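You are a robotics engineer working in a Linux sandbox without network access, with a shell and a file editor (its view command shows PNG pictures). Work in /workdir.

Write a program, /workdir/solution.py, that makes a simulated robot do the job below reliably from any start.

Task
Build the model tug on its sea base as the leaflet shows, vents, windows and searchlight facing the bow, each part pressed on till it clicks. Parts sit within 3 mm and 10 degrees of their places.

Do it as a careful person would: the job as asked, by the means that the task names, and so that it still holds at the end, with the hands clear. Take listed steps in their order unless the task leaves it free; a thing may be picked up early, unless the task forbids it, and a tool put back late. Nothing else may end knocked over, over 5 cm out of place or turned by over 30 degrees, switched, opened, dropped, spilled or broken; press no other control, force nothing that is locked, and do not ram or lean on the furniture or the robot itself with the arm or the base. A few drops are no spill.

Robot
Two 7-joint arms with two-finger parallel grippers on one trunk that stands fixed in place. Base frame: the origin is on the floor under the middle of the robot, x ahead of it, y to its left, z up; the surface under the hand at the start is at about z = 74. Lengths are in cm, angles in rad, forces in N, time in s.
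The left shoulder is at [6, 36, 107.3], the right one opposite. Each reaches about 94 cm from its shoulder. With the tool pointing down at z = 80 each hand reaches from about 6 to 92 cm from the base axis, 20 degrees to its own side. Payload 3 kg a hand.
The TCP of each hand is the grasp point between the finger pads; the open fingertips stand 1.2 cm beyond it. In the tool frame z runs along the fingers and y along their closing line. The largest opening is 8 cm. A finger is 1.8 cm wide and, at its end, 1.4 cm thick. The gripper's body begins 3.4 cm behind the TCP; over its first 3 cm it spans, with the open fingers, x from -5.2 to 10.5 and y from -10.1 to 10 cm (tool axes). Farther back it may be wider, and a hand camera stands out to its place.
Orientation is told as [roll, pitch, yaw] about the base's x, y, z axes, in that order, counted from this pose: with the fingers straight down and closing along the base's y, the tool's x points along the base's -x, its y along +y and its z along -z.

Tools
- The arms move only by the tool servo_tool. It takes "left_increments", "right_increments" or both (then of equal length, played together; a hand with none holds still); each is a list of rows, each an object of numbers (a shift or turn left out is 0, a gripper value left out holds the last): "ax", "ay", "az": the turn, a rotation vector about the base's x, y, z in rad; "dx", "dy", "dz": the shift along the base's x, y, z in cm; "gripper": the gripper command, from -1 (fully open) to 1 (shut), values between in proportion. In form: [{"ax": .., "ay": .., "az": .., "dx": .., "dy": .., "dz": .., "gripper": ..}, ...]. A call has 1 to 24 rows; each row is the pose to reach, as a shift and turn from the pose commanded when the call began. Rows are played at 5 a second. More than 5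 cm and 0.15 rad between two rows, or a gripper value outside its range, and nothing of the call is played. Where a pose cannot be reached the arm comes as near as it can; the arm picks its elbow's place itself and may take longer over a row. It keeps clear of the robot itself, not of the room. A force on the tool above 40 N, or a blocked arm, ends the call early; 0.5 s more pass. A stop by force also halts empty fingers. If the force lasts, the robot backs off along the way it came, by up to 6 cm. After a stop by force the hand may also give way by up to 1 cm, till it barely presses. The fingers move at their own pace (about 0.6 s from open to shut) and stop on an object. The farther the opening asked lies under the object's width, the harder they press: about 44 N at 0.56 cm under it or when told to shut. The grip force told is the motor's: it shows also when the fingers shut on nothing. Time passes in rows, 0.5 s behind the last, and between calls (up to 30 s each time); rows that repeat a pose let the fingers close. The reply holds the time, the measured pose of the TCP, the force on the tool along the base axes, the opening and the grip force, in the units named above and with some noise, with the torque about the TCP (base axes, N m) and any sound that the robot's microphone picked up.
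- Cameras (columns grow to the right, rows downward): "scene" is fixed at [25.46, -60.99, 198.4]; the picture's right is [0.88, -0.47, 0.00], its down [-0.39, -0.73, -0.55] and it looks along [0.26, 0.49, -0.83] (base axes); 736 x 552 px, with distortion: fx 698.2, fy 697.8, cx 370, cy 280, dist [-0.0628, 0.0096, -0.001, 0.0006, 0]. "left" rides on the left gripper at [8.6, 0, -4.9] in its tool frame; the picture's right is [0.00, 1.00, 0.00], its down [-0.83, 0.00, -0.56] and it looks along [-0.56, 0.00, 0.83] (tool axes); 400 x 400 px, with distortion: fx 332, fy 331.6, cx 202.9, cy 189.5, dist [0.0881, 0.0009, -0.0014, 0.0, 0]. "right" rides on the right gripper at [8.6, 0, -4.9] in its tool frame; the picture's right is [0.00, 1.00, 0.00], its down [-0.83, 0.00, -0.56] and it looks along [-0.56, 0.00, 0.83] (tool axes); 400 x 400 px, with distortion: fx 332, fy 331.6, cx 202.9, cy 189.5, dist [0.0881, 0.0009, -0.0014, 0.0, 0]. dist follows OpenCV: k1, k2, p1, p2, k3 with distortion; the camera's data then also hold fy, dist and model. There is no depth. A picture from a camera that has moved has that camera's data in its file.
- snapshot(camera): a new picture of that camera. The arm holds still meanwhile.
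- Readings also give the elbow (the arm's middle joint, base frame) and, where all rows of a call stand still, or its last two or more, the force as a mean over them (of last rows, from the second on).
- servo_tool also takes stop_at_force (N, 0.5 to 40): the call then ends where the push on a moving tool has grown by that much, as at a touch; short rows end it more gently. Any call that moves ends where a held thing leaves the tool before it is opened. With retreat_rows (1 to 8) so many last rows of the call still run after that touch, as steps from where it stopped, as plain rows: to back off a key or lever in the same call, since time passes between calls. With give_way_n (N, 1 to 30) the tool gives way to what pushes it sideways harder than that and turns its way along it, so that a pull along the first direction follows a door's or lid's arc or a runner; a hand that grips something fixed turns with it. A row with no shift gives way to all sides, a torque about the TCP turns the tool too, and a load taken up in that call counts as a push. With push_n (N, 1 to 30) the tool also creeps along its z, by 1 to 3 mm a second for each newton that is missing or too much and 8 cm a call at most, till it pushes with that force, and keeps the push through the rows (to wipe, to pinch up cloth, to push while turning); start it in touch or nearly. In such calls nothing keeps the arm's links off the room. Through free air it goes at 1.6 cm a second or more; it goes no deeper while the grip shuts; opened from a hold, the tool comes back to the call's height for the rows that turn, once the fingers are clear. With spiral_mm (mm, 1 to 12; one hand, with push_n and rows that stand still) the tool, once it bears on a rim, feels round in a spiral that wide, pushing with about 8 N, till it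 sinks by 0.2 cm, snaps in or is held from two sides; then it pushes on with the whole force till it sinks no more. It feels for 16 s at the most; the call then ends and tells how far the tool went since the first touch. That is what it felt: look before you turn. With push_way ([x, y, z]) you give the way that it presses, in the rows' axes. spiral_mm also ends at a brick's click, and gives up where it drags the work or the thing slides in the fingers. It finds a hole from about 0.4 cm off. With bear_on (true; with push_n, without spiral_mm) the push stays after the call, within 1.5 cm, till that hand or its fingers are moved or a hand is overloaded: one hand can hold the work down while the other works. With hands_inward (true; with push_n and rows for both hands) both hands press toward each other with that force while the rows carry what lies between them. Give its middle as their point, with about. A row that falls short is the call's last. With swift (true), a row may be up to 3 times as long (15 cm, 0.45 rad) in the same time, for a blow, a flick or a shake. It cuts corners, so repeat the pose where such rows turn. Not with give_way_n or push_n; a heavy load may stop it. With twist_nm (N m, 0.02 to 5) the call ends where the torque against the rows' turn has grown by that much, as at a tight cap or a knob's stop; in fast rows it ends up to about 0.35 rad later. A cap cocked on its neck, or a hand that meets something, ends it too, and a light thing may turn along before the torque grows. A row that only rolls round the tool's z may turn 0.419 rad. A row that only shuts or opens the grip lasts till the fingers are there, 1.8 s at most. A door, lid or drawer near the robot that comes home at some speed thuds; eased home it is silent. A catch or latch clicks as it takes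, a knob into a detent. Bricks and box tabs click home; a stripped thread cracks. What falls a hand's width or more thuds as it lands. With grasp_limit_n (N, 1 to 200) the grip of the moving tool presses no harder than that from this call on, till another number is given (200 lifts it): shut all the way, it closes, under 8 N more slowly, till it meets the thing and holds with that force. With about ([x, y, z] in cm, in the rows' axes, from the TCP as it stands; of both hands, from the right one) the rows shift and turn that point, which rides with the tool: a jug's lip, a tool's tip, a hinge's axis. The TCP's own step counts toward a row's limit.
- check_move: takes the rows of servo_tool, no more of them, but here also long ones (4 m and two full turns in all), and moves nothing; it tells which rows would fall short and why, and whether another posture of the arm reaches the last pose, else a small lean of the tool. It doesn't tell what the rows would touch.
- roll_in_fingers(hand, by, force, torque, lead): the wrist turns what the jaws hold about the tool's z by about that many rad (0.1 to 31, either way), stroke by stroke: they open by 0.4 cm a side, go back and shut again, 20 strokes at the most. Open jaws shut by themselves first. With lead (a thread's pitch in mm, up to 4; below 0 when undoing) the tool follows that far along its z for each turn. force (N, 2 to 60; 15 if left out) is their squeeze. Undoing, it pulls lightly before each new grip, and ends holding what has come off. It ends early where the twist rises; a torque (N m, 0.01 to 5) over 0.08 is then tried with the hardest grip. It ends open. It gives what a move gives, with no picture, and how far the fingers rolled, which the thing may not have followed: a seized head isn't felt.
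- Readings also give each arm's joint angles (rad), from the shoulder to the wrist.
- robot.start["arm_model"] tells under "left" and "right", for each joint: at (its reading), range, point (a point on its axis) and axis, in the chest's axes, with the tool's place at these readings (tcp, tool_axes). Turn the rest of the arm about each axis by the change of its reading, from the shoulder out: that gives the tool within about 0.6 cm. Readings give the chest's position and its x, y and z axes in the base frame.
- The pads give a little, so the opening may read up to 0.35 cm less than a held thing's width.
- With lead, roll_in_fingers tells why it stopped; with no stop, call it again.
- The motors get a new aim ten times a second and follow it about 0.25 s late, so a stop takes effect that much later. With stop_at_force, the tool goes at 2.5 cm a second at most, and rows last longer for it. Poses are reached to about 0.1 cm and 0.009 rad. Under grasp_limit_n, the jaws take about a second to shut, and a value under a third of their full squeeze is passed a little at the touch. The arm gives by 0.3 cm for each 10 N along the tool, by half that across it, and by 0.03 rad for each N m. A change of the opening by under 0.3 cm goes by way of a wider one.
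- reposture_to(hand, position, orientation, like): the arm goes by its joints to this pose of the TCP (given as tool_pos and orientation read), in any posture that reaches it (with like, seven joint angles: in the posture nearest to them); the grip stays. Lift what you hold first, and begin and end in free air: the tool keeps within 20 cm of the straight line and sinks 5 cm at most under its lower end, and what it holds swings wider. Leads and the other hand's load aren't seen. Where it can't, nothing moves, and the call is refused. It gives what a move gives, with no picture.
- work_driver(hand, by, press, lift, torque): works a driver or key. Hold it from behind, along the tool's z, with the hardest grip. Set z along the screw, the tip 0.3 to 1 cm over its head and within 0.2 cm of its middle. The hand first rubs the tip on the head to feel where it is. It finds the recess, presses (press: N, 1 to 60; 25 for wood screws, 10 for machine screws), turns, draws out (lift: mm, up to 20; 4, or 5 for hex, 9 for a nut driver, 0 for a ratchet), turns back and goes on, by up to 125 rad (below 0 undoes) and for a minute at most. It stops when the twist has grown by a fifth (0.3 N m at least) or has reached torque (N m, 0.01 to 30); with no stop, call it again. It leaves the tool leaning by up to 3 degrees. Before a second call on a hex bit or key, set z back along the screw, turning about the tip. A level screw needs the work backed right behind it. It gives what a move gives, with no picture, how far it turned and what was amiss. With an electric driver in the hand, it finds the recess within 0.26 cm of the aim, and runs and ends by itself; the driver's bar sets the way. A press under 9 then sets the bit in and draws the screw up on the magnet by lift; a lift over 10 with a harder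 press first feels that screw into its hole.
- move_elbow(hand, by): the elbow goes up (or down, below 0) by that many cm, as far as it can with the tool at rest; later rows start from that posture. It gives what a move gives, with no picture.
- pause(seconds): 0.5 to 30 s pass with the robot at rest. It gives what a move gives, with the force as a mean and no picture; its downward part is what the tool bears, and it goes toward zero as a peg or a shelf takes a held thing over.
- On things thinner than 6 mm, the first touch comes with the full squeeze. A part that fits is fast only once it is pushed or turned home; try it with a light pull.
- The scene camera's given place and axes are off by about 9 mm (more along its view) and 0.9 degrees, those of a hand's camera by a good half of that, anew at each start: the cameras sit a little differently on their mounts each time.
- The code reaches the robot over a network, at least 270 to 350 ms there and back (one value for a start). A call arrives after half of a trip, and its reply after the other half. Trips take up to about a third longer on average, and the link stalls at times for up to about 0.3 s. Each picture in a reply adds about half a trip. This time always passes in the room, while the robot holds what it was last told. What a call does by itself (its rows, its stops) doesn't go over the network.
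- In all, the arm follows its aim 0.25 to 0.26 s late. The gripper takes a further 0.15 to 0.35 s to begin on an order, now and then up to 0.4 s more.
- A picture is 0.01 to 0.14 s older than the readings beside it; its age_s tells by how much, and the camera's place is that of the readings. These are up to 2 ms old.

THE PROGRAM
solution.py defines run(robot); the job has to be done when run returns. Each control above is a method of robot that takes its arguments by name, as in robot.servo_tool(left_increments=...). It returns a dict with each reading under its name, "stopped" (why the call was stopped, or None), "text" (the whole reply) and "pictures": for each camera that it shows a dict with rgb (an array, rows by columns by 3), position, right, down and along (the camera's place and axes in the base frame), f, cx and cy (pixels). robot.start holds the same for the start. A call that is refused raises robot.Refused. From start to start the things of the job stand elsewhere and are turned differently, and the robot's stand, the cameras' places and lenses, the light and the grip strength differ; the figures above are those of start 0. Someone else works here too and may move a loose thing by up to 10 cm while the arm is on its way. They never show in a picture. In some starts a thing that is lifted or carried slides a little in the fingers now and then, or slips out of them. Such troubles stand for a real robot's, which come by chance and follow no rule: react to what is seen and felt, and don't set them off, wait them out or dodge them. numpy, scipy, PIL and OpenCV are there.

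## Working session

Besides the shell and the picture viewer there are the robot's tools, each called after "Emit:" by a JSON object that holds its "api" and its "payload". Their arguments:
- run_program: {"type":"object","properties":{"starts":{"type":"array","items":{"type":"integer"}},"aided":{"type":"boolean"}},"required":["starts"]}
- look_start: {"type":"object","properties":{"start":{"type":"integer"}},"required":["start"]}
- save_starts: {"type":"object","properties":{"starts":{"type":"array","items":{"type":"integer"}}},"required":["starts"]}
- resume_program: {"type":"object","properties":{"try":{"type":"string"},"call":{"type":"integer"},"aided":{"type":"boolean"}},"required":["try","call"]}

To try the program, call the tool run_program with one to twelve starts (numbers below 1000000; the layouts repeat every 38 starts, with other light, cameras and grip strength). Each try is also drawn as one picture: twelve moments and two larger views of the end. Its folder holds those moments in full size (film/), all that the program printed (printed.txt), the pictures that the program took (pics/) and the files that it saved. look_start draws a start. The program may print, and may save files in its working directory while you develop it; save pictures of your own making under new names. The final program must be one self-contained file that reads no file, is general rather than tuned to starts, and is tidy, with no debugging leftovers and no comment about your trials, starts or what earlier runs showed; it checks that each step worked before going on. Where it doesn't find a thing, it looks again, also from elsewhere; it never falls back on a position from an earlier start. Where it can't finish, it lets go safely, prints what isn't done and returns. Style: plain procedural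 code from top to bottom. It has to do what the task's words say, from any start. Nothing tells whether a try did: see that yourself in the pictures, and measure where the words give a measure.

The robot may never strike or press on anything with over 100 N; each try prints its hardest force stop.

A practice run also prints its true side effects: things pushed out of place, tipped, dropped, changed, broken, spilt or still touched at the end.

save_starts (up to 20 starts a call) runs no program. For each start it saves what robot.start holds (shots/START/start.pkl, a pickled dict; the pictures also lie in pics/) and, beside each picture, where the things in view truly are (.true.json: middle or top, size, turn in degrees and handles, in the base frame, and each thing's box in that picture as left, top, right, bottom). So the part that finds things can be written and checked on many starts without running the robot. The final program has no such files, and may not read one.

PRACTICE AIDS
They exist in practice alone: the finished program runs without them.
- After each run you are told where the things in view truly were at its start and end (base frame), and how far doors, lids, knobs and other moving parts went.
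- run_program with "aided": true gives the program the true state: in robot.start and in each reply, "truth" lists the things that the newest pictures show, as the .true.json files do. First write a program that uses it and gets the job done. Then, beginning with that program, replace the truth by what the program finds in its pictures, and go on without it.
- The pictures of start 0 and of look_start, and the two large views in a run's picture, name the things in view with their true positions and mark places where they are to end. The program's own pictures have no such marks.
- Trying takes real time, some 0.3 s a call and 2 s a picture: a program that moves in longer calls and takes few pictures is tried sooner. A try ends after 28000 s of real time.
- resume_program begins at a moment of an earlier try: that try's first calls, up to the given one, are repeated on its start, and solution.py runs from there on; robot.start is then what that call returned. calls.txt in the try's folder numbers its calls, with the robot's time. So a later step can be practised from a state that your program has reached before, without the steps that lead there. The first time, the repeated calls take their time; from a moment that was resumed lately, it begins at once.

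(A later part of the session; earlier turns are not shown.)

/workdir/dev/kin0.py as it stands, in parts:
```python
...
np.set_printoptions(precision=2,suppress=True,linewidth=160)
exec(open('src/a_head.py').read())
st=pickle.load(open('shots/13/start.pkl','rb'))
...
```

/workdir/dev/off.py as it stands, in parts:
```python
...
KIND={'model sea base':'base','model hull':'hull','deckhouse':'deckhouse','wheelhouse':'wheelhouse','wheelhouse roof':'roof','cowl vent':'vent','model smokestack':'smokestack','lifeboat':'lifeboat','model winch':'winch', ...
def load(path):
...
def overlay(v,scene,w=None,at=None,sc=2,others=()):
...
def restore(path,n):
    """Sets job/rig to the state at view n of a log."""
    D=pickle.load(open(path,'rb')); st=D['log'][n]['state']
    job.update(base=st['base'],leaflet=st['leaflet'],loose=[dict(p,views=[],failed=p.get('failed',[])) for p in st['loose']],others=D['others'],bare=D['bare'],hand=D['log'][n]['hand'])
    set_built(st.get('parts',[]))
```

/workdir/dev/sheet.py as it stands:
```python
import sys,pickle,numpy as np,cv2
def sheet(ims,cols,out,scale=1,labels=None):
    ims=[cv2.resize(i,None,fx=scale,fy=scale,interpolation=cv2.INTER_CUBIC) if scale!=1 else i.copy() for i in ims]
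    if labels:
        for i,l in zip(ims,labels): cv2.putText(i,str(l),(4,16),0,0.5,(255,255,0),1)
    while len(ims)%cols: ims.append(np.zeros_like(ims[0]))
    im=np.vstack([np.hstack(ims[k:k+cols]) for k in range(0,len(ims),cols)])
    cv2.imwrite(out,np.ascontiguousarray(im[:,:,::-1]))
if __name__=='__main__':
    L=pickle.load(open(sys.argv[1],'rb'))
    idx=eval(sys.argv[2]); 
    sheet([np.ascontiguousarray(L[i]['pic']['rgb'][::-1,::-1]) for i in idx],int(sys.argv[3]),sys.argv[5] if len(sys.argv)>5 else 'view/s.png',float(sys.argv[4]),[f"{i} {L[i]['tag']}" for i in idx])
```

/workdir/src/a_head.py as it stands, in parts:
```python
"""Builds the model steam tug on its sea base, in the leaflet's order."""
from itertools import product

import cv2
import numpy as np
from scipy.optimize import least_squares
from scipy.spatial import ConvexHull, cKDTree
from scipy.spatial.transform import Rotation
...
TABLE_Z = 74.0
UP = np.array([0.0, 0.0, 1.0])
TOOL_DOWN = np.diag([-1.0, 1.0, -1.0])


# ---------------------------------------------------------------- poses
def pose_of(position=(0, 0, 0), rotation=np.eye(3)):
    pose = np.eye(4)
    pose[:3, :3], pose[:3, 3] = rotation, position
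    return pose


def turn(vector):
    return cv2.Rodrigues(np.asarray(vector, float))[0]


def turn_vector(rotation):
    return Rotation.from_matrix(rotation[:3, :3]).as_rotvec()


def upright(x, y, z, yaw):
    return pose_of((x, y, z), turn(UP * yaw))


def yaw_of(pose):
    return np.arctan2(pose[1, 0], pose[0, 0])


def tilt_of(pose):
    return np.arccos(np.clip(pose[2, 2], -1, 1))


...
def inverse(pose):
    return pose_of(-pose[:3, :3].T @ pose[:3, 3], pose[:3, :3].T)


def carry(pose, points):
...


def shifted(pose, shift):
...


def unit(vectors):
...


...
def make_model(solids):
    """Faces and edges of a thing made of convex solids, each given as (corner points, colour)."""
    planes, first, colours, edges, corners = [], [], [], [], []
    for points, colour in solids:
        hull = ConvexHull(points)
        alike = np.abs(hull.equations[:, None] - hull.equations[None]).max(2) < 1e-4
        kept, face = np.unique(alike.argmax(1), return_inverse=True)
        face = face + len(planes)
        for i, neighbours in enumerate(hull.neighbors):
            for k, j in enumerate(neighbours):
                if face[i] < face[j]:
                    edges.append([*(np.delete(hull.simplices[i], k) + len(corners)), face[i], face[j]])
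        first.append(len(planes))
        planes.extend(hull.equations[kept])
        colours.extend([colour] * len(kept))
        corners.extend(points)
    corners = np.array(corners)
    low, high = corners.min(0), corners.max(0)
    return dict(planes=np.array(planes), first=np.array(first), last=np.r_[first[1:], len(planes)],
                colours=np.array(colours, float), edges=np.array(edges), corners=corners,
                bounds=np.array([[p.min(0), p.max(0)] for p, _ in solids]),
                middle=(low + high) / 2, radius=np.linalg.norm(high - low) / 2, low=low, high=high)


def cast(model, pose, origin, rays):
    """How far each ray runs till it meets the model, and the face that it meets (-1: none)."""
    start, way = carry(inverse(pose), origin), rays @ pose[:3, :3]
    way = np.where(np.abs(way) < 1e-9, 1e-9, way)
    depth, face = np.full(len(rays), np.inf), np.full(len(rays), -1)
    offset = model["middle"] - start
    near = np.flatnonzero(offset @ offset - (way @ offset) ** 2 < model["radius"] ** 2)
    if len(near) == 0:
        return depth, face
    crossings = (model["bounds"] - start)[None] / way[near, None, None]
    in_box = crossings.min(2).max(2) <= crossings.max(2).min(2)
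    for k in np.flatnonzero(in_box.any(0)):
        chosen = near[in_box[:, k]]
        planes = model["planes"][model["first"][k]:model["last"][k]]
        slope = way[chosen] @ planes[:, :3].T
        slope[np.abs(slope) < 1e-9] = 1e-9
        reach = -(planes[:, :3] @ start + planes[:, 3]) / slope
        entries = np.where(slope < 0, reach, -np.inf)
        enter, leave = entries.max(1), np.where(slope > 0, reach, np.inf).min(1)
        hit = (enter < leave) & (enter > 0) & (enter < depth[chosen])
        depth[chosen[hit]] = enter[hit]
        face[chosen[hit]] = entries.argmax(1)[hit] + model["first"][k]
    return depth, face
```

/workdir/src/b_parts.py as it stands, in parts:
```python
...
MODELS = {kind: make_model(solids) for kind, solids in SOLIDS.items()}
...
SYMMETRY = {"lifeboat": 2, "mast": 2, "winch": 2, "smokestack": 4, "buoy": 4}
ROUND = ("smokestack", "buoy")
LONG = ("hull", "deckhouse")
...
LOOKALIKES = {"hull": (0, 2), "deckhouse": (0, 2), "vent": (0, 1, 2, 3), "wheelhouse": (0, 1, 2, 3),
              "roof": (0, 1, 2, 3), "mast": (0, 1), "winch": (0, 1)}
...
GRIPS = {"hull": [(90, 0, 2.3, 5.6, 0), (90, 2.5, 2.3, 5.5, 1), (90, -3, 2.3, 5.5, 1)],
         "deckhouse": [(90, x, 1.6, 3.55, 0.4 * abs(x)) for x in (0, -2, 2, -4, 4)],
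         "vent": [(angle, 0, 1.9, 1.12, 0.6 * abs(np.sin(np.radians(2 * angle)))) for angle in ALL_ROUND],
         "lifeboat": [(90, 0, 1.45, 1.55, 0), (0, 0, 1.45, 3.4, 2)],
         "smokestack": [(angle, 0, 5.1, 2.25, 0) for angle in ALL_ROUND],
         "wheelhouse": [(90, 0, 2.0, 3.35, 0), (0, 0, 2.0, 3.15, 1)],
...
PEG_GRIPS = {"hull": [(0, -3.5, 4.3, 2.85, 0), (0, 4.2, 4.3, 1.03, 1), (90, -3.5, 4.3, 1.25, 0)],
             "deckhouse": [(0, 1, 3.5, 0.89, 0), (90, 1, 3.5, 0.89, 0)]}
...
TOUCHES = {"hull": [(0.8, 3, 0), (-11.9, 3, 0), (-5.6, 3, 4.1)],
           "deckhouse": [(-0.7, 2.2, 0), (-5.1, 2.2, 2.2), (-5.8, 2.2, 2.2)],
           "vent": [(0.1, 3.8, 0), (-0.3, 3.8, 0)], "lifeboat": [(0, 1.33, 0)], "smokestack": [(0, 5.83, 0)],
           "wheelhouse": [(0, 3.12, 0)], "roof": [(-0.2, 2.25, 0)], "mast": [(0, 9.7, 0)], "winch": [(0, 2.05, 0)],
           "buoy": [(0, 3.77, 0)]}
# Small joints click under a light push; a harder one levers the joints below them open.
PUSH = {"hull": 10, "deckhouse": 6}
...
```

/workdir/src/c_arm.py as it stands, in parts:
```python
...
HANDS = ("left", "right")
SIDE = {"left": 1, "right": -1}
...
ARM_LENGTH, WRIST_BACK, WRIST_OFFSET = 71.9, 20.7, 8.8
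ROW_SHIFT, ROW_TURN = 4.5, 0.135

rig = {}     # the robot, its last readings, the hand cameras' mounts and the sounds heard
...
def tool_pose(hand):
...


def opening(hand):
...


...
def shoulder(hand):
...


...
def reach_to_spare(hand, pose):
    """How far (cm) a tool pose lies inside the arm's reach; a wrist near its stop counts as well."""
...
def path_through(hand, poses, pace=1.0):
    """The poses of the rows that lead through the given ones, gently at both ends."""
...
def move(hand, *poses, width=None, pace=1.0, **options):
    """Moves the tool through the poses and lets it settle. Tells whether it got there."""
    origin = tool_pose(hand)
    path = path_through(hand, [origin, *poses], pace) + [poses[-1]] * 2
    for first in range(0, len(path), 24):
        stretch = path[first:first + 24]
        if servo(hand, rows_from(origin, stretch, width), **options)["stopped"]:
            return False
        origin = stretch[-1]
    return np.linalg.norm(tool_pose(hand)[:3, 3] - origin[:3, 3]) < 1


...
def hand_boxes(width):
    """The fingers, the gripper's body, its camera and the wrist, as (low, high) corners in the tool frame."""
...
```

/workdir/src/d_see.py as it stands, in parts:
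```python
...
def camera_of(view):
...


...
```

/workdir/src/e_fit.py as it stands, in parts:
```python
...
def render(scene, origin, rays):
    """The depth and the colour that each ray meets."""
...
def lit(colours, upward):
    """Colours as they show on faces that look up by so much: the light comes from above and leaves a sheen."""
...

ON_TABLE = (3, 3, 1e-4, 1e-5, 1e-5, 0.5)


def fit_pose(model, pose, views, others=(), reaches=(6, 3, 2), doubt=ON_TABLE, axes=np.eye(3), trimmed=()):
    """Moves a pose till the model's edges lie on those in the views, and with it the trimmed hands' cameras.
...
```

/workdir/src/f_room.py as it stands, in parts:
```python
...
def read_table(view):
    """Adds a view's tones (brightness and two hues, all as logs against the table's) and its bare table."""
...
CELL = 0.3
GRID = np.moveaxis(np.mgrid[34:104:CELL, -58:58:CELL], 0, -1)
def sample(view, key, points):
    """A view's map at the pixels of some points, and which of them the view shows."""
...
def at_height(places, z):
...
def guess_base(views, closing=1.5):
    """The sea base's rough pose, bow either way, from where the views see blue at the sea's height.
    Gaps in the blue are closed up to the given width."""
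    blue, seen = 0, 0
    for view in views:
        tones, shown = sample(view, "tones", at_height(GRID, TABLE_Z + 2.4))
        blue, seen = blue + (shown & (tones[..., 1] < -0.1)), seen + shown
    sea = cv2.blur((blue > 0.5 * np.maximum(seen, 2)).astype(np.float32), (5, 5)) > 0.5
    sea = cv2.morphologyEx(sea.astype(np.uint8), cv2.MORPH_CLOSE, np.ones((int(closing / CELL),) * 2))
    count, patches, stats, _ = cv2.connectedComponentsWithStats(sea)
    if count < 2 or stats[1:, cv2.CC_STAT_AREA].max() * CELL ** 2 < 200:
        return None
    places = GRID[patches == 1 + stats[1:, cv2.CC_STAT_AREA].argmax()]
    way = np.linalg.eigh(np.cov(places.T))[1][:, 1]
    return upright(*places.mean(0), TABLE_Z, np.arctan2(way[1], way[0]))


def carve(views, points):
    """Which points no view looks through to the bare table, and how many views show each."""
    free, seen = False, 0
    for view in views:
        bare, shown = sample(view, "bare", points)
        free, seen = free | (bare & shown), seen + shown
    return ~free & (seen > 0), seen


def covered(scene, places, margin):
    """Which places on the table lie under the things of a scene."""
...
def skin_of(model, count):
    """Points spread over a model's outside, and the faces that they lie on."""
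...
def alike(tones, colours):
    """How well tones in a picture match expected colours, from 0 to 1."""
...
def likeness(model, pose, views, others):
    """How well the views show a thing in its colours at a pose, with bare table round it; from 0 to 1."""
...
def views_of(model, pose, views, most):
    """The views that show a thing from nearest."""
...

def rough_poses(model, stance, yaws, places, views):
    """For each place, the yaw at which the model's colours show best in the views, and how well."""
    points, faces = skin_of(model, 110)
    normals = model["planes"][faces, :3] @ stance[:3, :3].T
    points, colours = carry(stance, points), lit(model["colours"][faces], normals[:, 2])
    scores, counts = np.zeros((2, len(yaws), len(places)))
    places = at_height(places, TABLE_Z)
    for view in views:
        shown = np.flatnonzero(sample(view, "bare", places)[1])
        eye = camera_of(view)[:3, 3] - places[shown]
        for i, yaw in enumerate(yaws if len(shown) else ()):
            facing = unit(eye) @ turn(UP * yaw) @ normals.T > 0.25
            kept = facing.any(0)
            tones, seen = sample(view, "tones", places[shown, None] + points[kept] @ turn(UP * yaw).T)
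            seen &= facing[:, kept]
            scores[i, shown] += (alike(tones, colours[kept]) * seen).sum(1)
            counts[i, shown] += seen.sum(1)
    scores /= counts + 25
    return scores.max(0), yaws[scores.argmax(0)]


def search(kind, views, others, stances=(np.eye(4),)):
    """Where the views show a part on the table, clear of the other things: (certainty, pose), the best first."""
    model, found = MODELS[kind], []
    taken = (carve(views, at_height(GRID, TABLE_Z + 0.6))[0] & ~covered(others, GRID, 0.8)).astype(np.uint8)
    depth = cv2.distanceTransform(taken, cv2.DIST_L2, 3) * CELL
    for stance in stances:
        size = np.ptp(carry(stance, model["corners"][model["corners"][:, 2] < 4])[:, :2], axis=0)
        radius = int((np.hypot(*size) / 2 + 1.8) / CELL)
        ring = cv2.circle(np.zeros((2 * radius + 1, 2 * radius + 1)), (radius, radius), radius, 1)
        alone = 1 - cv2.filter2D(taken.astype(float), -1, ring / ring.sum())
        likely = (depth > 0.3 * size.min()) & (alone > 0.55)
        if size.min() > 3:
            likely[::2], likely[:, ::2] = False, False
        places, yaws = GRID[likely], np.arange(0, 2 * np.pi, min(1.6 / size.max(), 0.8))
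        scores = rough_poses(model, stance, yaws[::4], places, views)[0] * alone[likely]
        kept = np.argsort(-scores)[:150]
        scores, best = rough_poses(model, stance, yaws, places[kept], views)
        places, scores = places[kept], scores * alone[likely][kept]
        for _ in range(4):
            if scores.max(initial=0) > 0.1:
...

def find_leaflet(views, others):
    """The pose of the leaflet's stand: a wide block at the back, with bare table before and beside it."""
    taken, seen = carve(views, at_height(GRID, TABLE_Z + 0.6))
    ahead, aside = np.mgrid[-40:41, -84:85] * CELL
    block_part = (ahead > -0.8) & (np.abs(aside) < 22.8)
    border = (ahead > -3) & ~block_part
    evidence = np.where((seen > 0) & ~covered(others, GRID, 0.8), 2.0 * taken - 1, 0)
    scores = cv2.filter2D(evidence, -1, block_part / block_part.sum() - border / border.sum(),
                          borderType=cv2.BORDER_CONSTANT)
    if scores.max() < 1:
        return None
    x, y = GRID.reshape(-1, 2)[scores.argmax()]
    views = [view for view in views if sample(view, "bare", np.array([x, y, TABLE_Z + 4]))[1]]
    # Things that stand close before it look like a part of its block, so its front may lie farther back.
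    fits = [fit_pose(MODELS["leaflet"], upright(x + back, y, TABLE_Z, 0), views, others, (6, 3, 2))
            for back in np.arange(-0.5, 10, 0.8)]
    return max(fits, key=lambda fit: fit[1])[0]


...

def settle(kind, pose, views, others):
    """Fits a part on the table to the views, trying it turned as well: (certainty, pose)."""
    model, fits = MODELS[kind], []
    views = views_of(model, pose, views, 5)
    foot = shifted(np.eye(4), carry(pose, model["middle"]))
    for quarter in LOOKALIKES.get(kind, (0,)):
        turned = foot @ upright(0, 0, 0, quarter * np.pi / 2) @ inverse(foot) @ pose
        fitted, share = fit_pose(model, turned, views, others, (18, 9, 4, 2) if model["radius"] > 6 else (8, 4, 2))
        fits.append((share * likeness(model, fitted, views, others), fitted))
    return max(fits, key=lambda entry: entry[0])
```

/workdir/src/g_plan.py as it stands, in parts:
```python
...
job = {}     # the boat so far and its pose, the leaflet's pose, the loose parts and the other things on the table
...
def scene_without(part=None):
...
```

```bash
cd /workdir; cp -r src src_019; python3 - <<'E'
import re
def sub(path, old, new, count=1):
    s=open(path).read(); assert s.count(old)>=1, (path, old[:60]); open(path,'w').write(s.replace(old,new,count))

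# ---- a_head
p='src/a_head.py'
sub(p,"planes, first, colours, edges, corners = [], [], [], [], []","planes, first, colours, edges, corners, volumes = [], [], [], [], [], []")
sub(p,"        corners.extend(points)\n","        corners.extend(points)\n        volumes.append(hull.volume)\n")
sub(p,"                middle=(low + high) / 2,","                balance=np.average([p.mean(0) for p, _ in solids], axis=0, weights=volumes),\n                middle=(low + high) / 2,")
sub(p,'''def cast(model, pose, origin, rays):''','''TIPPINGS = [np.array([np.eye(3)] + [turn(step * turn(UP * k * np.pi / 45)[:, 0]) for k in range(90)])
            for step in (0.08, 0.02, 0.003)]


def set_down(model, rotation):
    """The pose in which a thing so turned touches z = 0, with its weight over the origin."""
    return pose_of((*-rotation[:2] @ model["balance"], -(model["corners"] @ rotation[2]).min()), rotation)


def tipped_to_rest(model, rotation):
    """How a thing ends up turned when it is set down so turned: it tips while its weight can sink."""
    arms = model["corners"] - model["balance"]
    for tippings in TIPPINGS:
        while best := (tippings[:, 2] @ rotation @ arms.T).min(1).round(6).argmax():
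            rotation = tippings[best] @ rotation
    return rotation


def cast(model, pose, origin, rays):''')

# ---- b_parts
p='src/b_parts.py'
s=open(p).read()
s=s[:s.index("# Small joints click")]+'''# Where a part that has fallen over is held (x and z), and how tall the peg under each part is.
LYING_GRIPS = {"hull": (0, 1.5), "deckhouse": (-0.6, 1.1), "vent": (0, 3.1), "lifeboat": (0, 0.7),
               "smokestack": (0, 4.3), "wheelhouse": (0, 1.8), "roof": (-0.7, 0.5), "mast": (0, 4.6),
               "winch": (0, 1.3), "buoy": (0, 0.8)}
PEG_HEIGHTS = {"hull": 0.9, "deckhouse": 0.7, "vent": 0.68, "lifeboat": 0.55, "smokestack": 0.87, "wheelhouse": 0.57,
               "roof": 0.52, "mast": 0.9, "winch": 0.5, "buoy": 0.7}
# Small joints click under a light push; a harder one levers the joints below them open.
PUSH = {"hull": 10, "deckhouse": 6, "roof": 2}
LIGHT_PUSH = 3
CARRIERS = ("hull", "deckhouse", "wheelhouse")


def stances_of(kind):
    """The poses in which a part can rest on a table, the standing one first."""
    model, count = MODELS[kind], 24 if kind in ROUND else SYMMETRY.get(kind, 1)
    if "stances" not in model:
        model["stances"] = [np.eye(4)]
        for rotation in Rotation.random(200, random_state=0).as_matrix():
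            rotation = tipped_to_rest(model, rotation)
            ups = np.array([turn(UP * 2 * np.pi * k / count) @ rotation[2] for k in range(count)])
            if max((ups @ stance[2, :3]).max() for stance in model["stances"]) < np.cos(0.5):
                model["stances"].append(set_down(model, rotation))
    return model["stances"]
'''
open(p,'w').write(s)

# ---- f_room
p='src/f_room.py'
s=open(p).read()
a=s.index("def rough_poses("); b=s.index("def find_leaflet(")
s=s[:a]+'''def rough_poses(model, stance, yaws, places, views):
    """For each place, the yaw at which the model's colours show best in the views, and how well."""
    points, faces = skin_of(model, 110)
    normals = model["planes"][faces, :3] @ stance[:3, :3].T
    points, colours = carry(stance, points), lit(model["colours"][faces], normals[:, 2])
    scores, counts = np.zeros((2, len(yaws), len(places)))
    for view in views:
        shown = np.flatnonzero(sample(view, "bare", places)[1])
        eye = camera_of(view)[:3, 3] - places[shown]
        for i, yaw in enumerate(yaws if len(shown) else ()):
            facing = unit(eye) @ turn(UP * yaw) @ normals.T > 0.25
            kept = facing.any(0)
            tones, seen = sample(view, "tones", places[shown, None] + points[kept] @ turn(UP * yaw).T)
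            seen &= facing[:, kept]
            scores[i, shown] += (alike(tones, colours[kept]) * seen).sum(1)
            counts[i, shown] += seen.sum(1)
    scores /= counts + 25
    return scores.max(0), yaws[scores.argmax(0)]


def strange_on_table(views, scene):
    """The table under the grid, and where something stands on it that is not of the scene."""
    return at_height(GRID, TABLE_Z), carve(views, at_height(GRID, TABLE_Z + 0.6))[0] & ~covered(scene, GRID, 0.8)


def strange_on_boat(views, scene):
    """The top of the scene's first thing under the grid, and where the views show other colours than its own."""
    ground, under, eye = at_height(GRID, TABLE_Z), covered(scene[:1], GRID, 0), scene[0][1][:3, 3] + 1e4 * UP
    ground[under, 2] = np.maximum(TABLE_Z, eye[2] - cast(*scene[0], eye, unit(ground[under] - eye))[0])
    points, votes, seen = ground[under] + 0.6 * UP, 0, 0
    for view in views:
        origin = camera_of(view)[:3, 3]
        depth, colours = render(scene, origin, unit(points - origin))
        tones, shown = sample(view, "tones", points)
        shown &= depth > np.linalg.norm(points - origin, axis=1)
        votes, seen = votes + shown * (alike(tones, colours) < 0.3), seen + shown
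    under[under] = votes > 0.6 * seen
    return ground, cv2.morphologyEx(under.astype(np.uint8), cv2.MORPH_CLOSE, np.ones((3, 3))) > 0


def search(kind, views, others, stances, strange=strange_on_table):
    """Where the views show a part in one of some stances: (certainty, pose), the best first."""
    model, found = MODELS[kind], []
    ground, taken = strange(views, others)
    depth = cv2.distanceTransform(taken.astype(np.uint8), cv2.DIST_L2, 3) * CELL
    for stance in stances:
        corners = carry(stance, model["corners"])
        size = np.array(cv2.minAreaRect(np.float32(corners[corners[:, 2] < 4, :2]))[1])
        radius = int((np.hypot(*size) / 2 + 1.8) / CELL)
        ring = cv2.circle(np.zeros((2 * radius + 1, 2 * radius + 1)), (radius, radius), radius, 1)
        alone = 1 - cv2.filter2D(taken.astype(float), -1, ring / ring.sum())
        likely = (depth > 0.3 * min(*size, corners[:, 2].max())) & (alone > 0.55)
        if size.min() > 3:
            likely[::2], likely[:, ::2] = False, False
        places, yaws = ground[likely], np.arange(0, 2 * np.pi, min(1.6 / size.max(), 0.8))
        scores = rough_poses(model, stance, yaws[::4], places, views)[0] * alone[likely]
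        kept = np.argsort(-scores)[:150]
        scores, best = rough_poses(model, stance, yaws, places[kept], views)
        places, scores = places[kept], scores * alone[likely][kept]
        for _ in range(2 if tilt_of(stance) else 4):
            if scores.max(initial=0) > 0.1:
                k = scores.argmax()
                doubt = ANYHOW if tilt_of(stance) or places[k, 2] > TABLE_Z else ON_TABLE
                found.append(settle(kind, upright(*places[k], best[k]) @ stance, views, others, doubt))
                scores[np.linalg.norm(places - places[k], axis=1) < 2] = 0
    return sorted(found, key=lambda entry: -entry[0])


'''+s[b:]
a=s.index("def settle(")
s=s[:a]+'''def settle(kind, pose, views, others, doubt=ON_TABLE):
    """Fits a loose part to the views, trying it turned as well: (certainty, pose)."""
    model, fits = MODELS[kind], []
    views = views_of(model, pose, views, 5)
    foot = shifted(np.eye(4), carry(pose, model["middle"]))
    for quarter in LOOKALIKES.get(kind, (0,)):
        turned = foot @ upright(0, 0, 0, quarter * np.pi / 2) @ inverse(foot) @ pose
        fitted, share = fit_pose(model, turned, views, others, (18, 9, 4, 2) if model["radius"] > 6 else (8, 4, 2))
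        if doubt is not ON_TABLE:
            fitted, share = fit_pose(model, fitted, views, others, (8, 5, 3, 2), doubt)
            if tilt_of(fitted) < 0.08:
                fitted = upright(*fitted[:3, 3], yaw_of(fitted))
            clear = carry(fitted, model["corners"])[:, 2].min() - TABLE_Z
            fitted = shifted(fitted, -clear * UP * (clear < 0.35))
        fits.append((share * likeness(model, fitted, views, others), fitted))
    return max(fits, key=lambda entry: entry[0])
'''
s=s.replace("    blue, seen = 0, 0\n","    blue, seen = np.zeros((2, *GRID.shape[:2]))\n")
s=s.replace("    free, seen = False, 0\n","    free, seen = np.zeros(points.shape[:-1], bool), np.zeros(points.shape[:-1], int)\n")
open(p,'w').write(s)
sub('src/e_fit.py',"ON_TABLE = (3, 3, 1e-4, 1e-5, 1e-5, 0.5)\n","# How far a pose may be off, along and about three axes.\nON_TABLE = (3, 3, 1e-4, 1e-5, 1e-5, 0.5)\nANYHOW = (1, 1, 0.4, 0.15, 0.15, 0.3)\n")
E
cat > dev/t20.py <<'E'
exec(open('/workdir/dev/off.py').read())
for k in LYING_GRIPS:
    t=time.time(); S=stances_of(k); print(k,MODELS[k]['balance'].round(2),[tuple(s[2,:3].round(2).tolist()) for s in S[1:]],f"{time.time()-t:.1f}s")
L,_=load('runs/019_start5/log.pkl'); print(rig['start']['arm_model']['left']['range'])
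E
OPENBLAS_NUM_THREADS=1 python3 dev/t20.py
```

```text
hull [-1.64 -0.    1.6 ] [(0.01, 1.0, 0.07), (0.01, -0.3, -0.95), (0.01, 0.3, -0.95), (0.01, -1.0, 0.07)] 0.3s
deckhouse [0.18 0.   1.12] [(0.0, 1.0, -0.0), (-0.04, -0.39, -0.92), (-0.0, -1.0, -0.0), (-0.04, 0.39, -0.92), (1.0, 0.0, 0.0), (-1.0, -0.0, -0.0)] 0.2s
vent [-0.02 -0.    2.1 ] [(0.37, 0.93, -0.01), (0.81, -0.59, -0.01), (-1.0, 0.0, -0.0), (0.81, 0.59, -0.01), (0.37, -0.93, -0.01), (1.0, -0.0, -0.01)] 0.2s
lifeboat [0.   0.   0.65] [(0.07, 0.99, 0.09), (0.0, -0.0, -1.0)] 0.1s
smokestack [-0.   -0.    2.98] [(0.31, 0.95, -0.02), (-0.0, 0.0, -1.0)] 0.3s
wheelhouse [0.11 0.   1.39] [(0.0, 1.0, 0.0), (0.42, 0.0, -0.91), (0.0, -1.0, 0.0), (-0.0, 0.34, -0.94), (0.0, -0.35, -0.94), (1.0, -0.0, -0.0), (-1.0, -0.0, 0.0), (-0.42, -0.0, -0.91)] 0.2s
roof [ 0.04 -0.    0.53] [(0.51, -0.0, -0.86), (0.0, -0.59, -0.81), (0.0, 0.59, -0.81), (-1.0, -0.0, -0.0), (0.0, 1.0, 0.0), (-0.0, -1.0, 0.0), (1.0, 0.0, 0.0)] 0.2s
mast [-0.   -0.    2.81] [(0.0, 0.99, 0.13), (1.0, -0.0, -0.06)] 0.2s
winch [0.   0.   0.85] [(-0.0, 1.0, 0.0), (0.99, -0.0, -0.16), (0.0, 0.0, -1.0)] 0.2s
buoy [-0.   -0.    1.14] [(0.3, 0.91, -0.28), (-0.0, -0.0, -1.0)] 0.3s
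[[-2.86234, 2.86234], [-1.72788, 1.72788], [-2.86234, 2.86234], [0.10472, 3.03687], [-2.86234, 2.86234], [-0.57596, 3.12414], [-3.64774, 2.07694]]
```

```bash
cd /workdir; cat > dev/t21.py <<'E'
exec(open('/workdir/dev/off.py').read())
def test(path,ns,kind,strange=strange_on_table):
    L,_=load(path); restore(path,ns[0]); views=[read_table(dict(v)) for v in L[:14]] and [read_table(dict(L[n])) for n in ns]
    job['loose']=[p for p in job['loose'] if p['kind']!=kind]
    t=time.time(); F=search(kind,views,scene_without(),stances_of(kind),strange)
    tr={(tuple(t['centre']),t['tilt']) for n in ns for t in L[n]['truth'] or [] if KIND.get(t['name'])==kind}
    print(path,kind,f"{time.time()-t:.0f}s",tr)
    for c,p in F[:4]: print('  ',round(c,2),carry(p,MODELS[kind]['middle']).round(1),p[2,:3].round(2))
    return views,F
if __name__=='__main__':
    test('runs/019_start5/log.pkl',[42,43,44],'lifeboat')
    test('runs/019_start2/log.pkl',[134,135,136],'buoy')
    test('runs/019_start2/log.pkl',[134,135,136],'buoy',strange_on_boat)
    test('runs/019_start2/log.pkl',[134,135,136],'vent',strange_on_boat)
    test('runs/019_start2/log.pkl',[134,135,136],'wheelhouse',strange_on_boat)
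    test('runs/019_start5/log.pkl',[42,43,44],'lifeboat',strange_on_boat)
E
OPENBLAS_NUM_THREADS=1 python3 dev/t21.py
```

```text
runs/019_start5/log.pkl lifeboat 4s {((65.5, 18.5, 74.7), 85)}
   0.47 [65.5 18.5 74.9] [ 0.07  0.98 -0.19]
   0.34 [65.7 18.5 74.7] [ 0.01 -0.05 -1.  ]
   0.23 [65.5 18.6 74.7] [-0.  0.  1.]
   0.08 [64.8 19.  74.8] [-0.02  1.   -0.05]
runs/019_start2/log.pkl buoy 4s {((49.7, 8.7, 74.9), 106)}
   0.37 [49.7  8.8 74.9] [ 0.29  0.92 -0.26]
   0.07 [49.9  8.1 75.9] [0. 0. 1.]
   0.07 [49.1  7.9 75.9] [ 0.08  0.   -1.  ]
   0.05 [49.8  9.  75. ] [ 0.29  0.95 -0.13]
runs/019_start2/log.pkl buoy 1s {((49.7, 8.7, 74.9), 106)}
runs/019_start2/log.pkl vent 42s {((62.2, 0.3, 83.6), 0), ((64.3, 0.3, 83.6), 0)}
   0.3 [ 64.5 -15.2  77.1] [ 1.   -0.   -0.03]
   0.27 [ 64.7 -17.5  78.6] [0. 0. 1.]
   0.22 [61.2  4.1 81. ] [ 0.05 -0.07  1.  ]
   0.21 [ 62.3 -10.3  80. ] [ 0.81 -0.59 -0.01]
runs/019_start2/log.pkl wheelhouse 2s {((63.1, -7.0, 83.2), 0)}
runs/019_start5/log.pkl lifeboat 1s {((65.5, 18.5, 74.7), 85)}
```

```bash
cd /workdir; python3 - <<'E'
p='src/f_room.py'
s=open(p).read()
a=s.index("def settle(")
s=s[:a]+'''def settle(kind, pose, views, others, anyhow=False):
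    """Fits a loose part to the views, trying it turned as well, and if asked also tilted: (certainty, pose)."""
    model, fits = MODELS[kind], []
    views = views_of(model, pose, views, 5)
    foot = shifted(np.eye(4), carry(pose, model["middle"]))
    for quarter in LOOKALIKES.get(kind, (0,)):
        turned = foot @ upright(0, 0, 0, quarter * np.pi / 2) @ inverse(foot) @ pose
        fitted, share = fit_pose(model, turned, views, others, (18, 9, 4, 2) if model["radius"] > 6 else (8, 4, 2))
        fits.append((share * likeness(model, fitted, views, others), fitted))
    if anyhow:
        fitted, share = fit_pose(model, max(fits, key=first)[1], views, others, (8, 5, 3, 2), ANYHOW)
        fitted = shifted(fitted, UP * max(0, TABLE_Z - carry(fitted, model["corners"])[:, 2].min()))
        fits.append((0.82 * share * likeness(model, fitted, views, others), fitted))
    return max(fits, key=first)
'''
s=s.replace('''                doubt = ANYHOW if tilt_of(stance) or places[k, 2] > TABLE_Z else ON_TABLE
                found.append(settle(kind, upright(*places[k], best[k]) @ stance, views, others, doubt))
''','''                found.append(settle(kind, upright(*places[k], best[k]) @ stance, views, others, len(stances) > 1))
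''')
s=s.replace("sorted(found, key=lambda entry: -entry[0])","sorted(found, key=first, reverse=True)")
open(p,'w').write(s)
p='src/a_head.py'
s=open(p).read()
s=s.replace("from itertools import product\n","from itertools import product\nfrom operator import itemgetter\n").replace("from scipy.optimize import least_squares\n","")
s=s.replace("TOOL_DOWN = np.diag([-1.0, 1.0, -1.0])\n","TOOL_DOWN = np.diag([-1.0, 1.0, -1.0])\nfirst, second = itemgetter(0), itemgetter(1)\n")
s=s.replace("planes, first, colours, edges, corners, volumes =","planes, starts, colours, edges, corners, volumes =").replace("        first.append(len(planes))","        starts.append(len(planes))")
s=s.replace("first=np.array(first), last=np.r_[first[1:], len(planes)]","first=np.array(starts), last=np.r_[starts[1:], len(planes)]")
open(p,'w').write(s)
p='src/c_arm.py'
s=open(p).read()
s=s.replace("for first in range(0, len(path), 24):\n        stretch = path[first:first + 24]","for done in range(0, len(path), 24):\n        stretch = path[done:done + 24]")
open(p,'w').write(s)
p='src/f_room.py'
s=open(p).read()
s=s.replace("key=lambda fit: fit[1]","key=second")
open(p,'w').write(s)
E
grep -n least_squares src/*.py
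cat > dev/t22.py <<'E'
__name__='x'; exec(open('/workdir/dev/t21.py').read())
views,F=test('runs/019_start5/log.pkl',[42,43,44],'lifeboat')
a=overlay(views[1],[(MODELS['lifeboat'],F[0][1])],40,F[0][1][:3,3],4)
views,F=test('runs/019_start2/log.pkl',[134,135,136],'vent',strange_on_boat)
b=[overlay(v,[(MODELS['vent'],F[0][1]),(MODELS['vent'],F[1][1])],80,F[0][1][:3,3],2) for v in views]
cv2.imwrite('dev/o.png',np.hstack([a,*b])[...,::-1])
E
OPENBLAS_NUM_THREADS=1 python3 dev/t22.py
```

```text
runs/019_start5/log.pkl lifeboat 5s {((65.5, 18.5, 74.7), 85)}
   0.38 [65.5 18.5 74.9] [ 0.07  0.98 -0.19]
   0.3 [65.6 18.6 74.7] [ 0. -0. -1.]
   0.23 [65.5 18.6 74.7] [-0.  0.  1.]
   0.08 [65.6 17.3 74.7] [0.02 0.05 1.  ]
runs/019_start2/log.pkl vent 32s {((62.2, 0.3, 83.6), 0), ((64.3, 0.3, 83.6), 0)}
   0.24 [ 64.5 -15.2  77.1] [ 1.   -0.   -0.03]
   0.23 [ 61.9 -10.1  80.1] [-1.  0. -0.]
   0.22 [ 61.6 -10.1  80.1] [ 0.37 -0.93 -0.01]
   0.22 [ 62.  -10.2  80.1] [ 0.81 -0.59 -0.01]
```

View /workdir/dev/o.png

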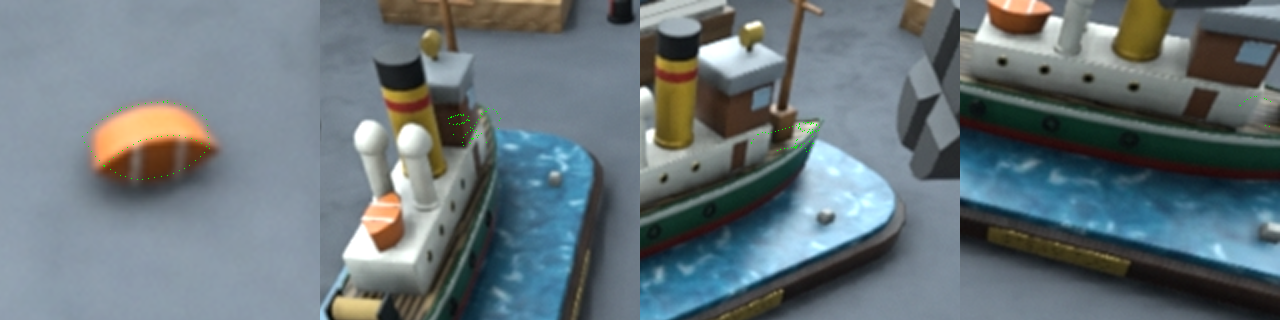

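```bash
cd /workdir; python3 - <<'E'
def sub(path, old, new, count=1):
    s=open(path).read(); assert s.count(old)>=1, (path, old[:60]); open(path,'w').write(s.replace(old,new,count))
p='src/f_room.py'
s=open(p).read()
a=s.index("def strange_on_table("); b=s.index("    for stance in stances:")
s=s[:a]+'''def strange_on_boat(views, scene):
    """The top of the scene's first thing under the grid, and where the views show other colours than its own."""
    ground, under, eye = at_height(GRID, TABLE_Z), covered(scene[:1], GRID, 0), scene[0][1][:3, 3] + 1e4 * UP
    ground[under, 2] = np.maximum(TABLE_Z, eye[2] - cast(*scene[0], eye, unit(ground[under] - eye))[0])
    points, votes, seen = ground[under] + 0.6 * UP, 0, 0
    for view in views:
        origin = camera_of(view)[:3, 3]
        depth, colours = render(scene, origin, unit(points - origin))
        tones, shown = sample(view, "tones", points)
        shown &= depth > np.linalg.norm(points - origin, axis=1)
        votes, seen = votes + shown * (alike(tones, colours) < 0.3), seen + shown
    under[under] = votes > 0.6 * seen
    return ground, cv2.morphologyEx(under.astype(np.uint8), cv2.MORPH_CLOSE, np.ones((3, 3))) > 0


def search(kind, views, others, anyhow):
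    """Where the views show a part, as (certainty, pose), the best first. It is taken to stand on the table,
    unless it may lie anyhow; then the boat, the first of the other things, is searched too."""
    model, found = MODELS[kind], []
    ground, taken = strange_on_boat(views, others) if anyhow else (at_height(GRID, TABLE_Z), False)
    taken = taken | carve(views, at_height(GRID, TABLE_Z + 0.6))[0] & ~covered(others, GRID, 0.8)
    depth = cv2.distanceTransform(taken.astype(np.uint8), cv2.DIST_L2, 3) * CELL
'''+s[b:]
s=s.replace("    for stance in stances:\n","    for stance in stances_of(kind) if anyhow else [np.eye(4)]:\n").replace("views, others, len(stances) > 1))","views, others, anyhow))")
open(p,'w').write(s)
sub('src/b_parts.py','"roof": (-0.7, 0.5)','"roof": (0, 0.5)')
E
cat > src/g_plan.py <<'E'


# ---------------------------------------------------------------- planning grips and paths

job = {}     # the boat so far and its pose, the leaflet's pose, the loose parts and the other things on the table
GAP = 1.6    # how much wider than a part the fingers open to take it
RELEASE_GAP = 1.2
TIP_ROOM = 0.2  # how far the fingertips stay over what a part stands on
REGRIP = 4   # the cost of putting a part down to take it anew
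HOVER = 2.0  # the height over its seat from which a part is lined up
PITCHES, ROLLS = np.radians([0, 11, -11, 22, -22, 32, -32, 42, -42]), np.radians([0, 8, -8, 15, -15, 22, -22])


def stands(pose):
    return tilt_of(pose) < 0.45


def scene_without(part=None):
    loose = [(MODELS[p["kind"]], p["pose"]) for p in job["loose"] if p is not part and p["pose"] is not None]
    return [(job["boat"], job["base"]), (MODELS["leaflet"], job["leaflet"]), *loose]


def cloud(model, pose):
    if "cloud" not in model:
        model["cloud"] = np.vstack([model["corners"], skin_of(model, int(200 * model["radius"]))[0]])
    return carry(pose, model["cloud"])


def obstacles(part=None):
    return np.vstack([job["others"], *[cloud(*thing) for thing in scene_without(part)]])


def near(points, place, radius=34):
    return points[np.linalg.norm(points[:, :2] - place[:2], axis=1) < radius]


def gaps(pose, boxes, points):
    """How far each of some boxes, given in a pose's frame, stays from the points and from the table."""
    local = pose[:3, :3].T @ (points - pose[:3, 3]).T
    for axis in (2, 0, 1):
        local = local[:, (local[axis] > boxes[:, 0, axis].min() - 2) & (local[axis] < boxes[:, 1, axis].max() + 2)]
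    x, y, z = (np.maximum(boxes[:, :1, axis] - local[axis], local[axis] - boxes[:, 1:, axis]) for axis in range(3))
    return (np.maximum(np.maximum(x, y), z).min(1, initial=2),
            (boxes * pose[2, :3]).min(1).sum(1) + pose[2, 3] - TABLE_Z)


def clearances(hand, pose, boxes, points):
    """The gaps of some boxes on a tool, followed by those of the forearm's end."""
    along = pose[:3, 2]
    aside = unit(np.cross(along, shoulder(hand) - pose[:3, 3]))
    wrist = pose_of(pose[:3, 3] - WRIST_BACK * along, np.c_[np.cross(aside, along), aside, along])
    return np.hstack([gaps(pose, boxes, points), gaps(wrist, FOREARM_BOXES, points)])


def awkwardness(hand, pose, width, points):
    """The cost of working at a tool pose, and of the way in and out; infinite where the hand cannot."""
    spare, room, boxes = np.inf, np.inf, hand_boxes(width)
    for shift in (0 * UP, -3 * pose[:3, 2], 3 * UP, 9 * UP - 4 * pose[:3, 2]):
        spare = min(spare, reach_to_spare(hand, shifted(pose, shift)))
        if spare < 0.3:
            return np.inf
        apart, above = clearances(hand, shifted(pose, shift), boxes, points)
        room = min(room, apart[:6].min() * 1.5 + 0.6, apart[6:].min(), above[6:].min())
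        if room < -0.5 or above.min() < 0.1:
            return np.inf
    return 0.1 * max(0, 4 - spare) + max(0, 1.5 - spare) + 0.6 * max(0, 1.5 - room) + 8 * max(0, 0.6 - room)


def best_seat(hand, held, kind, seat, width, points):
    """The easiest way to seat a part that lies so in the hand: (cost, its pose on the base)."""
    def cost(place):
        tool = job["base"] @ place @ inverse(held)
        eye = (tool @ rig["mount"][hand])[:3, 3]
        sight = (job["base"] @ place)[:3, 3] + 0.8 * UP - eye
        blind = cast(job["boat"], job["base"], eye, unit(sight)[None])[0][0] < np.linalg.norm(sight)
        return awkwardness(hand, tool, width + RELEASE_GAP, points) + 1.5 * blind

    count = SYMMETRY.get(kind, 1)
    return min(((cost(place), place) for place in (upright(*seat, 2 * np.pi * k / count) for k in range(count))),
               key=first)


def seating_cost(hand, part, grip, width, points, most):
    """What it costs to seat a part by a grip; the mean over its turns as long as its socket has not been seen."""
    turns = np.radians((0, 30, 60)) if part["kind"] in ROUND and not part["socket"] else (0,)
    return np.mean([min(most, best_seat(hand, inverse(grip) @ upright(0, 0, 0, yaw), part["kind"], job["seat"], width,
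                                        points)[0]) for yaw in turns])


def tool_turn(yaw, pitch=0.0, roll=0.0):
    return turn(UP * yaw) @ turn((0, pitch, 0)) @ turn((roll, 0, 0)) @ TOOL_DOWN


def lowest_points(rotation, width):
    """How high the lowest points of the fingers and of the rest of the hand are over the TCP."""
    lowest = (hand_boxes(width) * rotation[2]).min(1).sum(1)
    return np.array([lowest[:6].min(), lowest[6:].min()])


def standing_grips(kind, table=GRIPS):
    """Ways to take a standing part, as (cost, the tool's pose in its frame, width), the plainest first."""
    grips = []
    for (angle, x, z, width, dislike), side, pitch, roll in product(table[kind], (90, -90), PITCHES, ROLLS):
        rotation = tool_turn(np.radians(angle + side), pitch, roll)
        fingers, body = z + lowest_points(rotation, width + GAP)
        raised = max(0, (z - 1.2 if table is PEG_GRIPS else TIP_ROOM) - fingers)
        if raised < (0.3 if table is PEG_GRIPS else 0.8 if width > 3.5 else 0.5) and body + raised > 0.4:
            cost = dislike + 2 * abs(pitch) + (4 if kind == "hull" else 12) * abs(roll)
            grips.append((cost, pose_of((x, 0, z + raised), rotation), width))
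    return sorted(grips, key=first)


def best_release(kind, held, width):
    """How to let a held part go so that it ends most nearly upright, seen from the place on the table:
    (cost, the tool's pose, how far the part falls, the pose in which it comes to rest)."""
    model, releases = MODELS[kind], []
    leans = [*product(np.arange(-50, 51, 5), [0]), *product([0], np.arange(-55, 56, 10))]
    for rotation in [held[:3, :3].T] + [tool_turn(0, *np.radians(lean)) for lean in leans]:
        pose, lean = set_down(model, rotation @ held[:3, :3]), tilt_of(rotation @ TOOL_DOWN)
        tool = pose @ inverse(held)
        fall = max(0, *((0.15, 0.7) - lowest_points(rotation, width + RELEASE_GAP) - tool[2, 3]))
        if lean < 1 and fall < 5:
            rested = tipped_to_rest(model, pose[:3, :3])
            swing = turn_vector(rested @ pose[:3, :3].T)
            unlucky = tipped_to_rest(model, turn(-0.12 * unit(swing)) @ pose[:3, :3])
            cost = 3 * (tilt_of(rested) + tilt_of(unlucky)) + 2 * np.linalg.norm(swing) + fall + 0.5 * lean
            releases.append((cost, shifted(tool, fall * UP), fall, set_down(model, rested)))
    return min(releases, key=first)


def pad_gap(model, grip, side):
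    """How far from the TCP one finger's pad meets a part, by a grip given in the part's frame."""
    pad = carry(grip, [(x, 0, z) for x, z in product(np.linspace(-0.9, 0.9, 13), np.linspace(-0.3, 1.2, 11))])
    eye = carry(grip, (0, 500 * side, 0))
    return 500 - cast(model, np.eye(4), eye, unit(pad - eye))[0].min()


def lying_grips(kind, pose):
    """Ways to take a part that has fallen over; the better they serve to stand it up, the less they cost."""
    model, up, grips = MODELS[kind], pose[2, :3], []
    lines = [line for line in np.eye(3)[:2 + (kind in LONG)] if abs(line @ up) < 0.45]
    if kind in (*ROUND, "vent", "mast") and abs(up[2]) < 0.8:
        lines = [unit(np.cross(up, UP))]
    for line, side, pitch in product(lines, (1, -1), np.radians([0, 24, -24, 38, -38, 50, -50])):
        along = turn(pitch * line) @ unit((line @ up) * line - up)
        rotation = np.c_[np.cross(side * line, along), side * line, along]
        grip = pose_of(np.insert(LYING_GRIPS[kind], 1, 0) - 0.45 * along, rotation)
        fingers = lowest_points(pose[:3, :3] @ rotation, np.ptp(model["corners"] @ line) + GAP)[0]
        grip = shifted(grip, up * max(0, (model["corners"] @ up).min() + TIP_ROOM - grip[:3, 3] @ up - fingers))
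        plus, minus = pad_gap(model, grip, 1), pad_gap(model, grip, -1)
        if 0.3 < plus + minus < 8 - GAP:
            grip = grip @ pose_of((0, (plus - minus) / 2, 0))
            grips.append((best_release(kind, inverse(grip), plus + minus)[0] + 0.5 * abs(pitch), grip, plus + minus))
    return sorted(grips, key=first)


def grips_for(kind, pose):
    return standing_grips(kind) if stands(pose) else lying_grips(kind, pose)


def best_grip(part, pose, grips, points, to_seat=False):
    """The best of some grips for a part at a pose, counting the way to its seat if asked; or None."""
    best = dict(cost=np.inf)
    around = near(np.vstack([points, cloud(MODELS[part["kind"]], pose)]), pose[:3, 3])
    at_seat = near(points, carry(job["base"], job["seat"]))
    for (cost, grip, width), hand in product(grips, HANDS):
        cost += 0.01 * abs(pose[1, 3] - 36 * SIDE[hand])
        cost += sum(2 for other, tool in part["failed"] if other == hand and np.abs(tool - pose @ grip).max() < 0.6)
        if cost < best["cost"]:
            cost += awkwardness(hand, pose @ grip, width + GAP, around)
        if cost < best["cost"] and to_seat:
            cost += seating_cost(hand, part, grip, width, at_seat, REGRIP)
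        if cost < best["cost"]:
            best = dict(cost=cost, hand=hand, grip=grip, width=width)
    return best if best["cost"] < np.inf else None


def plan_drag(part, plan, points):
    """A pose nearby to which a part can be drawn by a grip, and where there is room to take it."""
    model, start, grips = MODELS[part["kind"]], part["pose"], standing_grips(part["kind"])[:40]
    tree, best = cKDTree(near(points, start[:3, 3])), (np.inf, None)
    room = min(1.0, tree.query(cloud(model, start))[0].min() - 0.1)
    for distance, heading, yaw in product((3, 6), np.arange(8) * np.pi / 4, (0, 0.3, -0.3)):
        way = [shifted(start @ upright(0, 0, 0, share * yaw), share * distance * turn(UP * heading)[:, 0])
               for share in (0.5, 1)]
        if all(tree.query(cloud(model, pose))[0].min() > room
               and awkwardness(plan["hand"], pose @ plan["grip"], plan["width"] + GAP, tree.data) < plan["cost"] + 1
               for pose in way):
            taking = best_grip(part, way[1], grips, points) or dict(cost=20 + way[1][0, 3])
            best = min(best, (taking["cost"] + 0.05 * distance + abs(yaw), way[1]), key=first)
    return best[1]


def next_grips(part, stance, points):
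    """The few grips that serve best once a part rests in a stance: (cost, hand, grip, width)."""
    at_seat, suited = near(points, carry(job["base"], job["seat"])), []
    for (cost, grip, width), hand in product(grips_for(part["kind"], stance), HANDS):
        if len(suited) < 8 or cost < suited[-1][0]:
            cost += seating_cost(hand, part, grip, width, at_seat, 20) if stands(stance) else 0
            suited = sorted([*suited, (cost, hand, grip, width)], key=first)[:8]
    return suited


def plan_rest(hand, part, release, stance):
    """A free place on the table, as a pose, where a held part can be let go and taken again a better way; or None."""
    model, points, best = MODELS[part["kind"]], obstacles(part), (np.inf, None)
    suited, tree, places = next_grips(part, stance, points), cKDTree(points[:, :2]), GRID[::8, ::8][job["bare"][::8, ::8]]
    merit = (np.minimum(tree.query(places)[0], model["radius"] + 7)
             - 0.15 * np.linalg.norm(places - (58, 8 * SIDE[hand]), axis=1))
    for _ in range(16):
        place = places[merit.argmax()]
        around = near(points, place)
        for yaw in np.arange(12) * np.pi / 6:
            spot = upright(*place, TABLE_Z, yaw)
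            cost = awkwardness(hand, spot @ release, part["width"] + RELEASE_GAP, around)
            if cost < best[0] and tree.query(cloud(model, spot @ stance)[:, :2])[0].min() > 1.5:
                cost += min([40] + [more + awkwardness(taker, spot @ stance @ grip, width + GAP, around)
                                    for more, taker, grip, width in suited])
                best = min(best, (cost, spot), key=first)
        if not suited or best[0] < suited[0][0] + 1.2:
            break
        merit[np.linalg.norm(places - place, axis=1) < 7] = -np.inf
    return best[1]


def plan_touch(kind, place):
    """How to press on a seated part with the fingertips: the hand, its pose as it touches, and its opening."""
    pose, best = job["base"] @ place, (5, None)
    points = near(obstacles(), pose[:3, 3])
    for pitch, (x, z, width), hand, degrees in product(PITCHES[:5], TOUCHES[kind], HANDS, range(90, 450, 30)):
        cost = 4 * abs(pitch) + 0.3 * (degrees % 90 > 0) + 0.5 * (hand != job["hand"]) + 0.1 * width
        if cost < best[0] and (width == 0 or degrees % 180 == 0):
            rotation = tool_turn(np.radians(degrees), pitch)
            tip = (-0.6 * np.sign(rotation[2, 0]) * (pitch != 0), 0.4 * (kind in ("mast", "roof")), 1.2)
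            tool = pose @ pose_of((x, 0, z) - rotation @ tip, rotation)
            cost += awkwardness(hand, shifted(tool, 0.7 * UP), width, points)
            best = min(best, (cost, (hand, tool, width)), key=first)
    return best[1]


def load_of(hand):
    return next((part for part in job["loose"] if part["held"] is not None and hand == job["hand"]), None)


def travel(hand, goal, width=None):
    """Moves the tool and what it holds up, across and down to a pose, clear of everything."""
    start, points, load = tool_pose(hand), obstacles(), load_of(hand)
    boxes = hand_boxes(max(opening(hand), width or 0))
    if load:
        width = None
        corners = carry(load["held"], MODELS[load["kind"]]["corners"])
        boxes = np.vstack([boxes, [[corners.min(0), corners.max(0)]]])
    best = (0.3, None)
    for rise, bend in product((0, 2, 4, 7, 10, 14, 18, 23), (False, True)):
        ends = [shifted(pose, UP * (max(start[2, 3], goal[2, 3]) + rise - pose[2, 3])) for pose in (start, goal)]
        drawn_in = [shifted(pose, (min(0, 62 - pose[0, 3]), 0, 0)) for pose in ends]
        way = [ends[0], *drawn_in * bend, ends[1]]
        room = 2.0
        for pose in path_through(hand, way, 0.7):
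            room = min(room, clearances(hand, pose, boxes, points).min(), 3 * reach_to_spare(hand, pose) + 2)
            if room <= best[0]:
                break
        best = max(best, (room, way), key=first)
        if room >= 2.0:
            break
    way = best[1]
    return (way is not None and (way[0][2, 3] < start[2, 3] + 0.3 or move(hand, way[0]))
            and move(hand, *way[1:], width=width) and (way[-1][2, 3] < goal[2, 3] + 0.3 or move(hand, goal, pace=0.6)))
E
python3 - <<'E'
def sub(path, old, new, count=1):
    s=open(path).read(); assert s.count(old)>=1, (path, old[:60]); open(path,'w').write(s.replace(old,new,count))
sub('/workdir/src/c_arm.py',"ROW_SHIFT, ROW_TURN","# The forearm's end as boxes round the wrist, with x toward the shoulder and z along the tool.\nFOREARM_BOXES = np.array([[(0, -13, -5), (12, 13, 5)], [(0, -7, -5.5), (14.5, 7, 5.5)]])\nROW_SHIFT, ROW_TURN")
E
```

```text
(no output)
```

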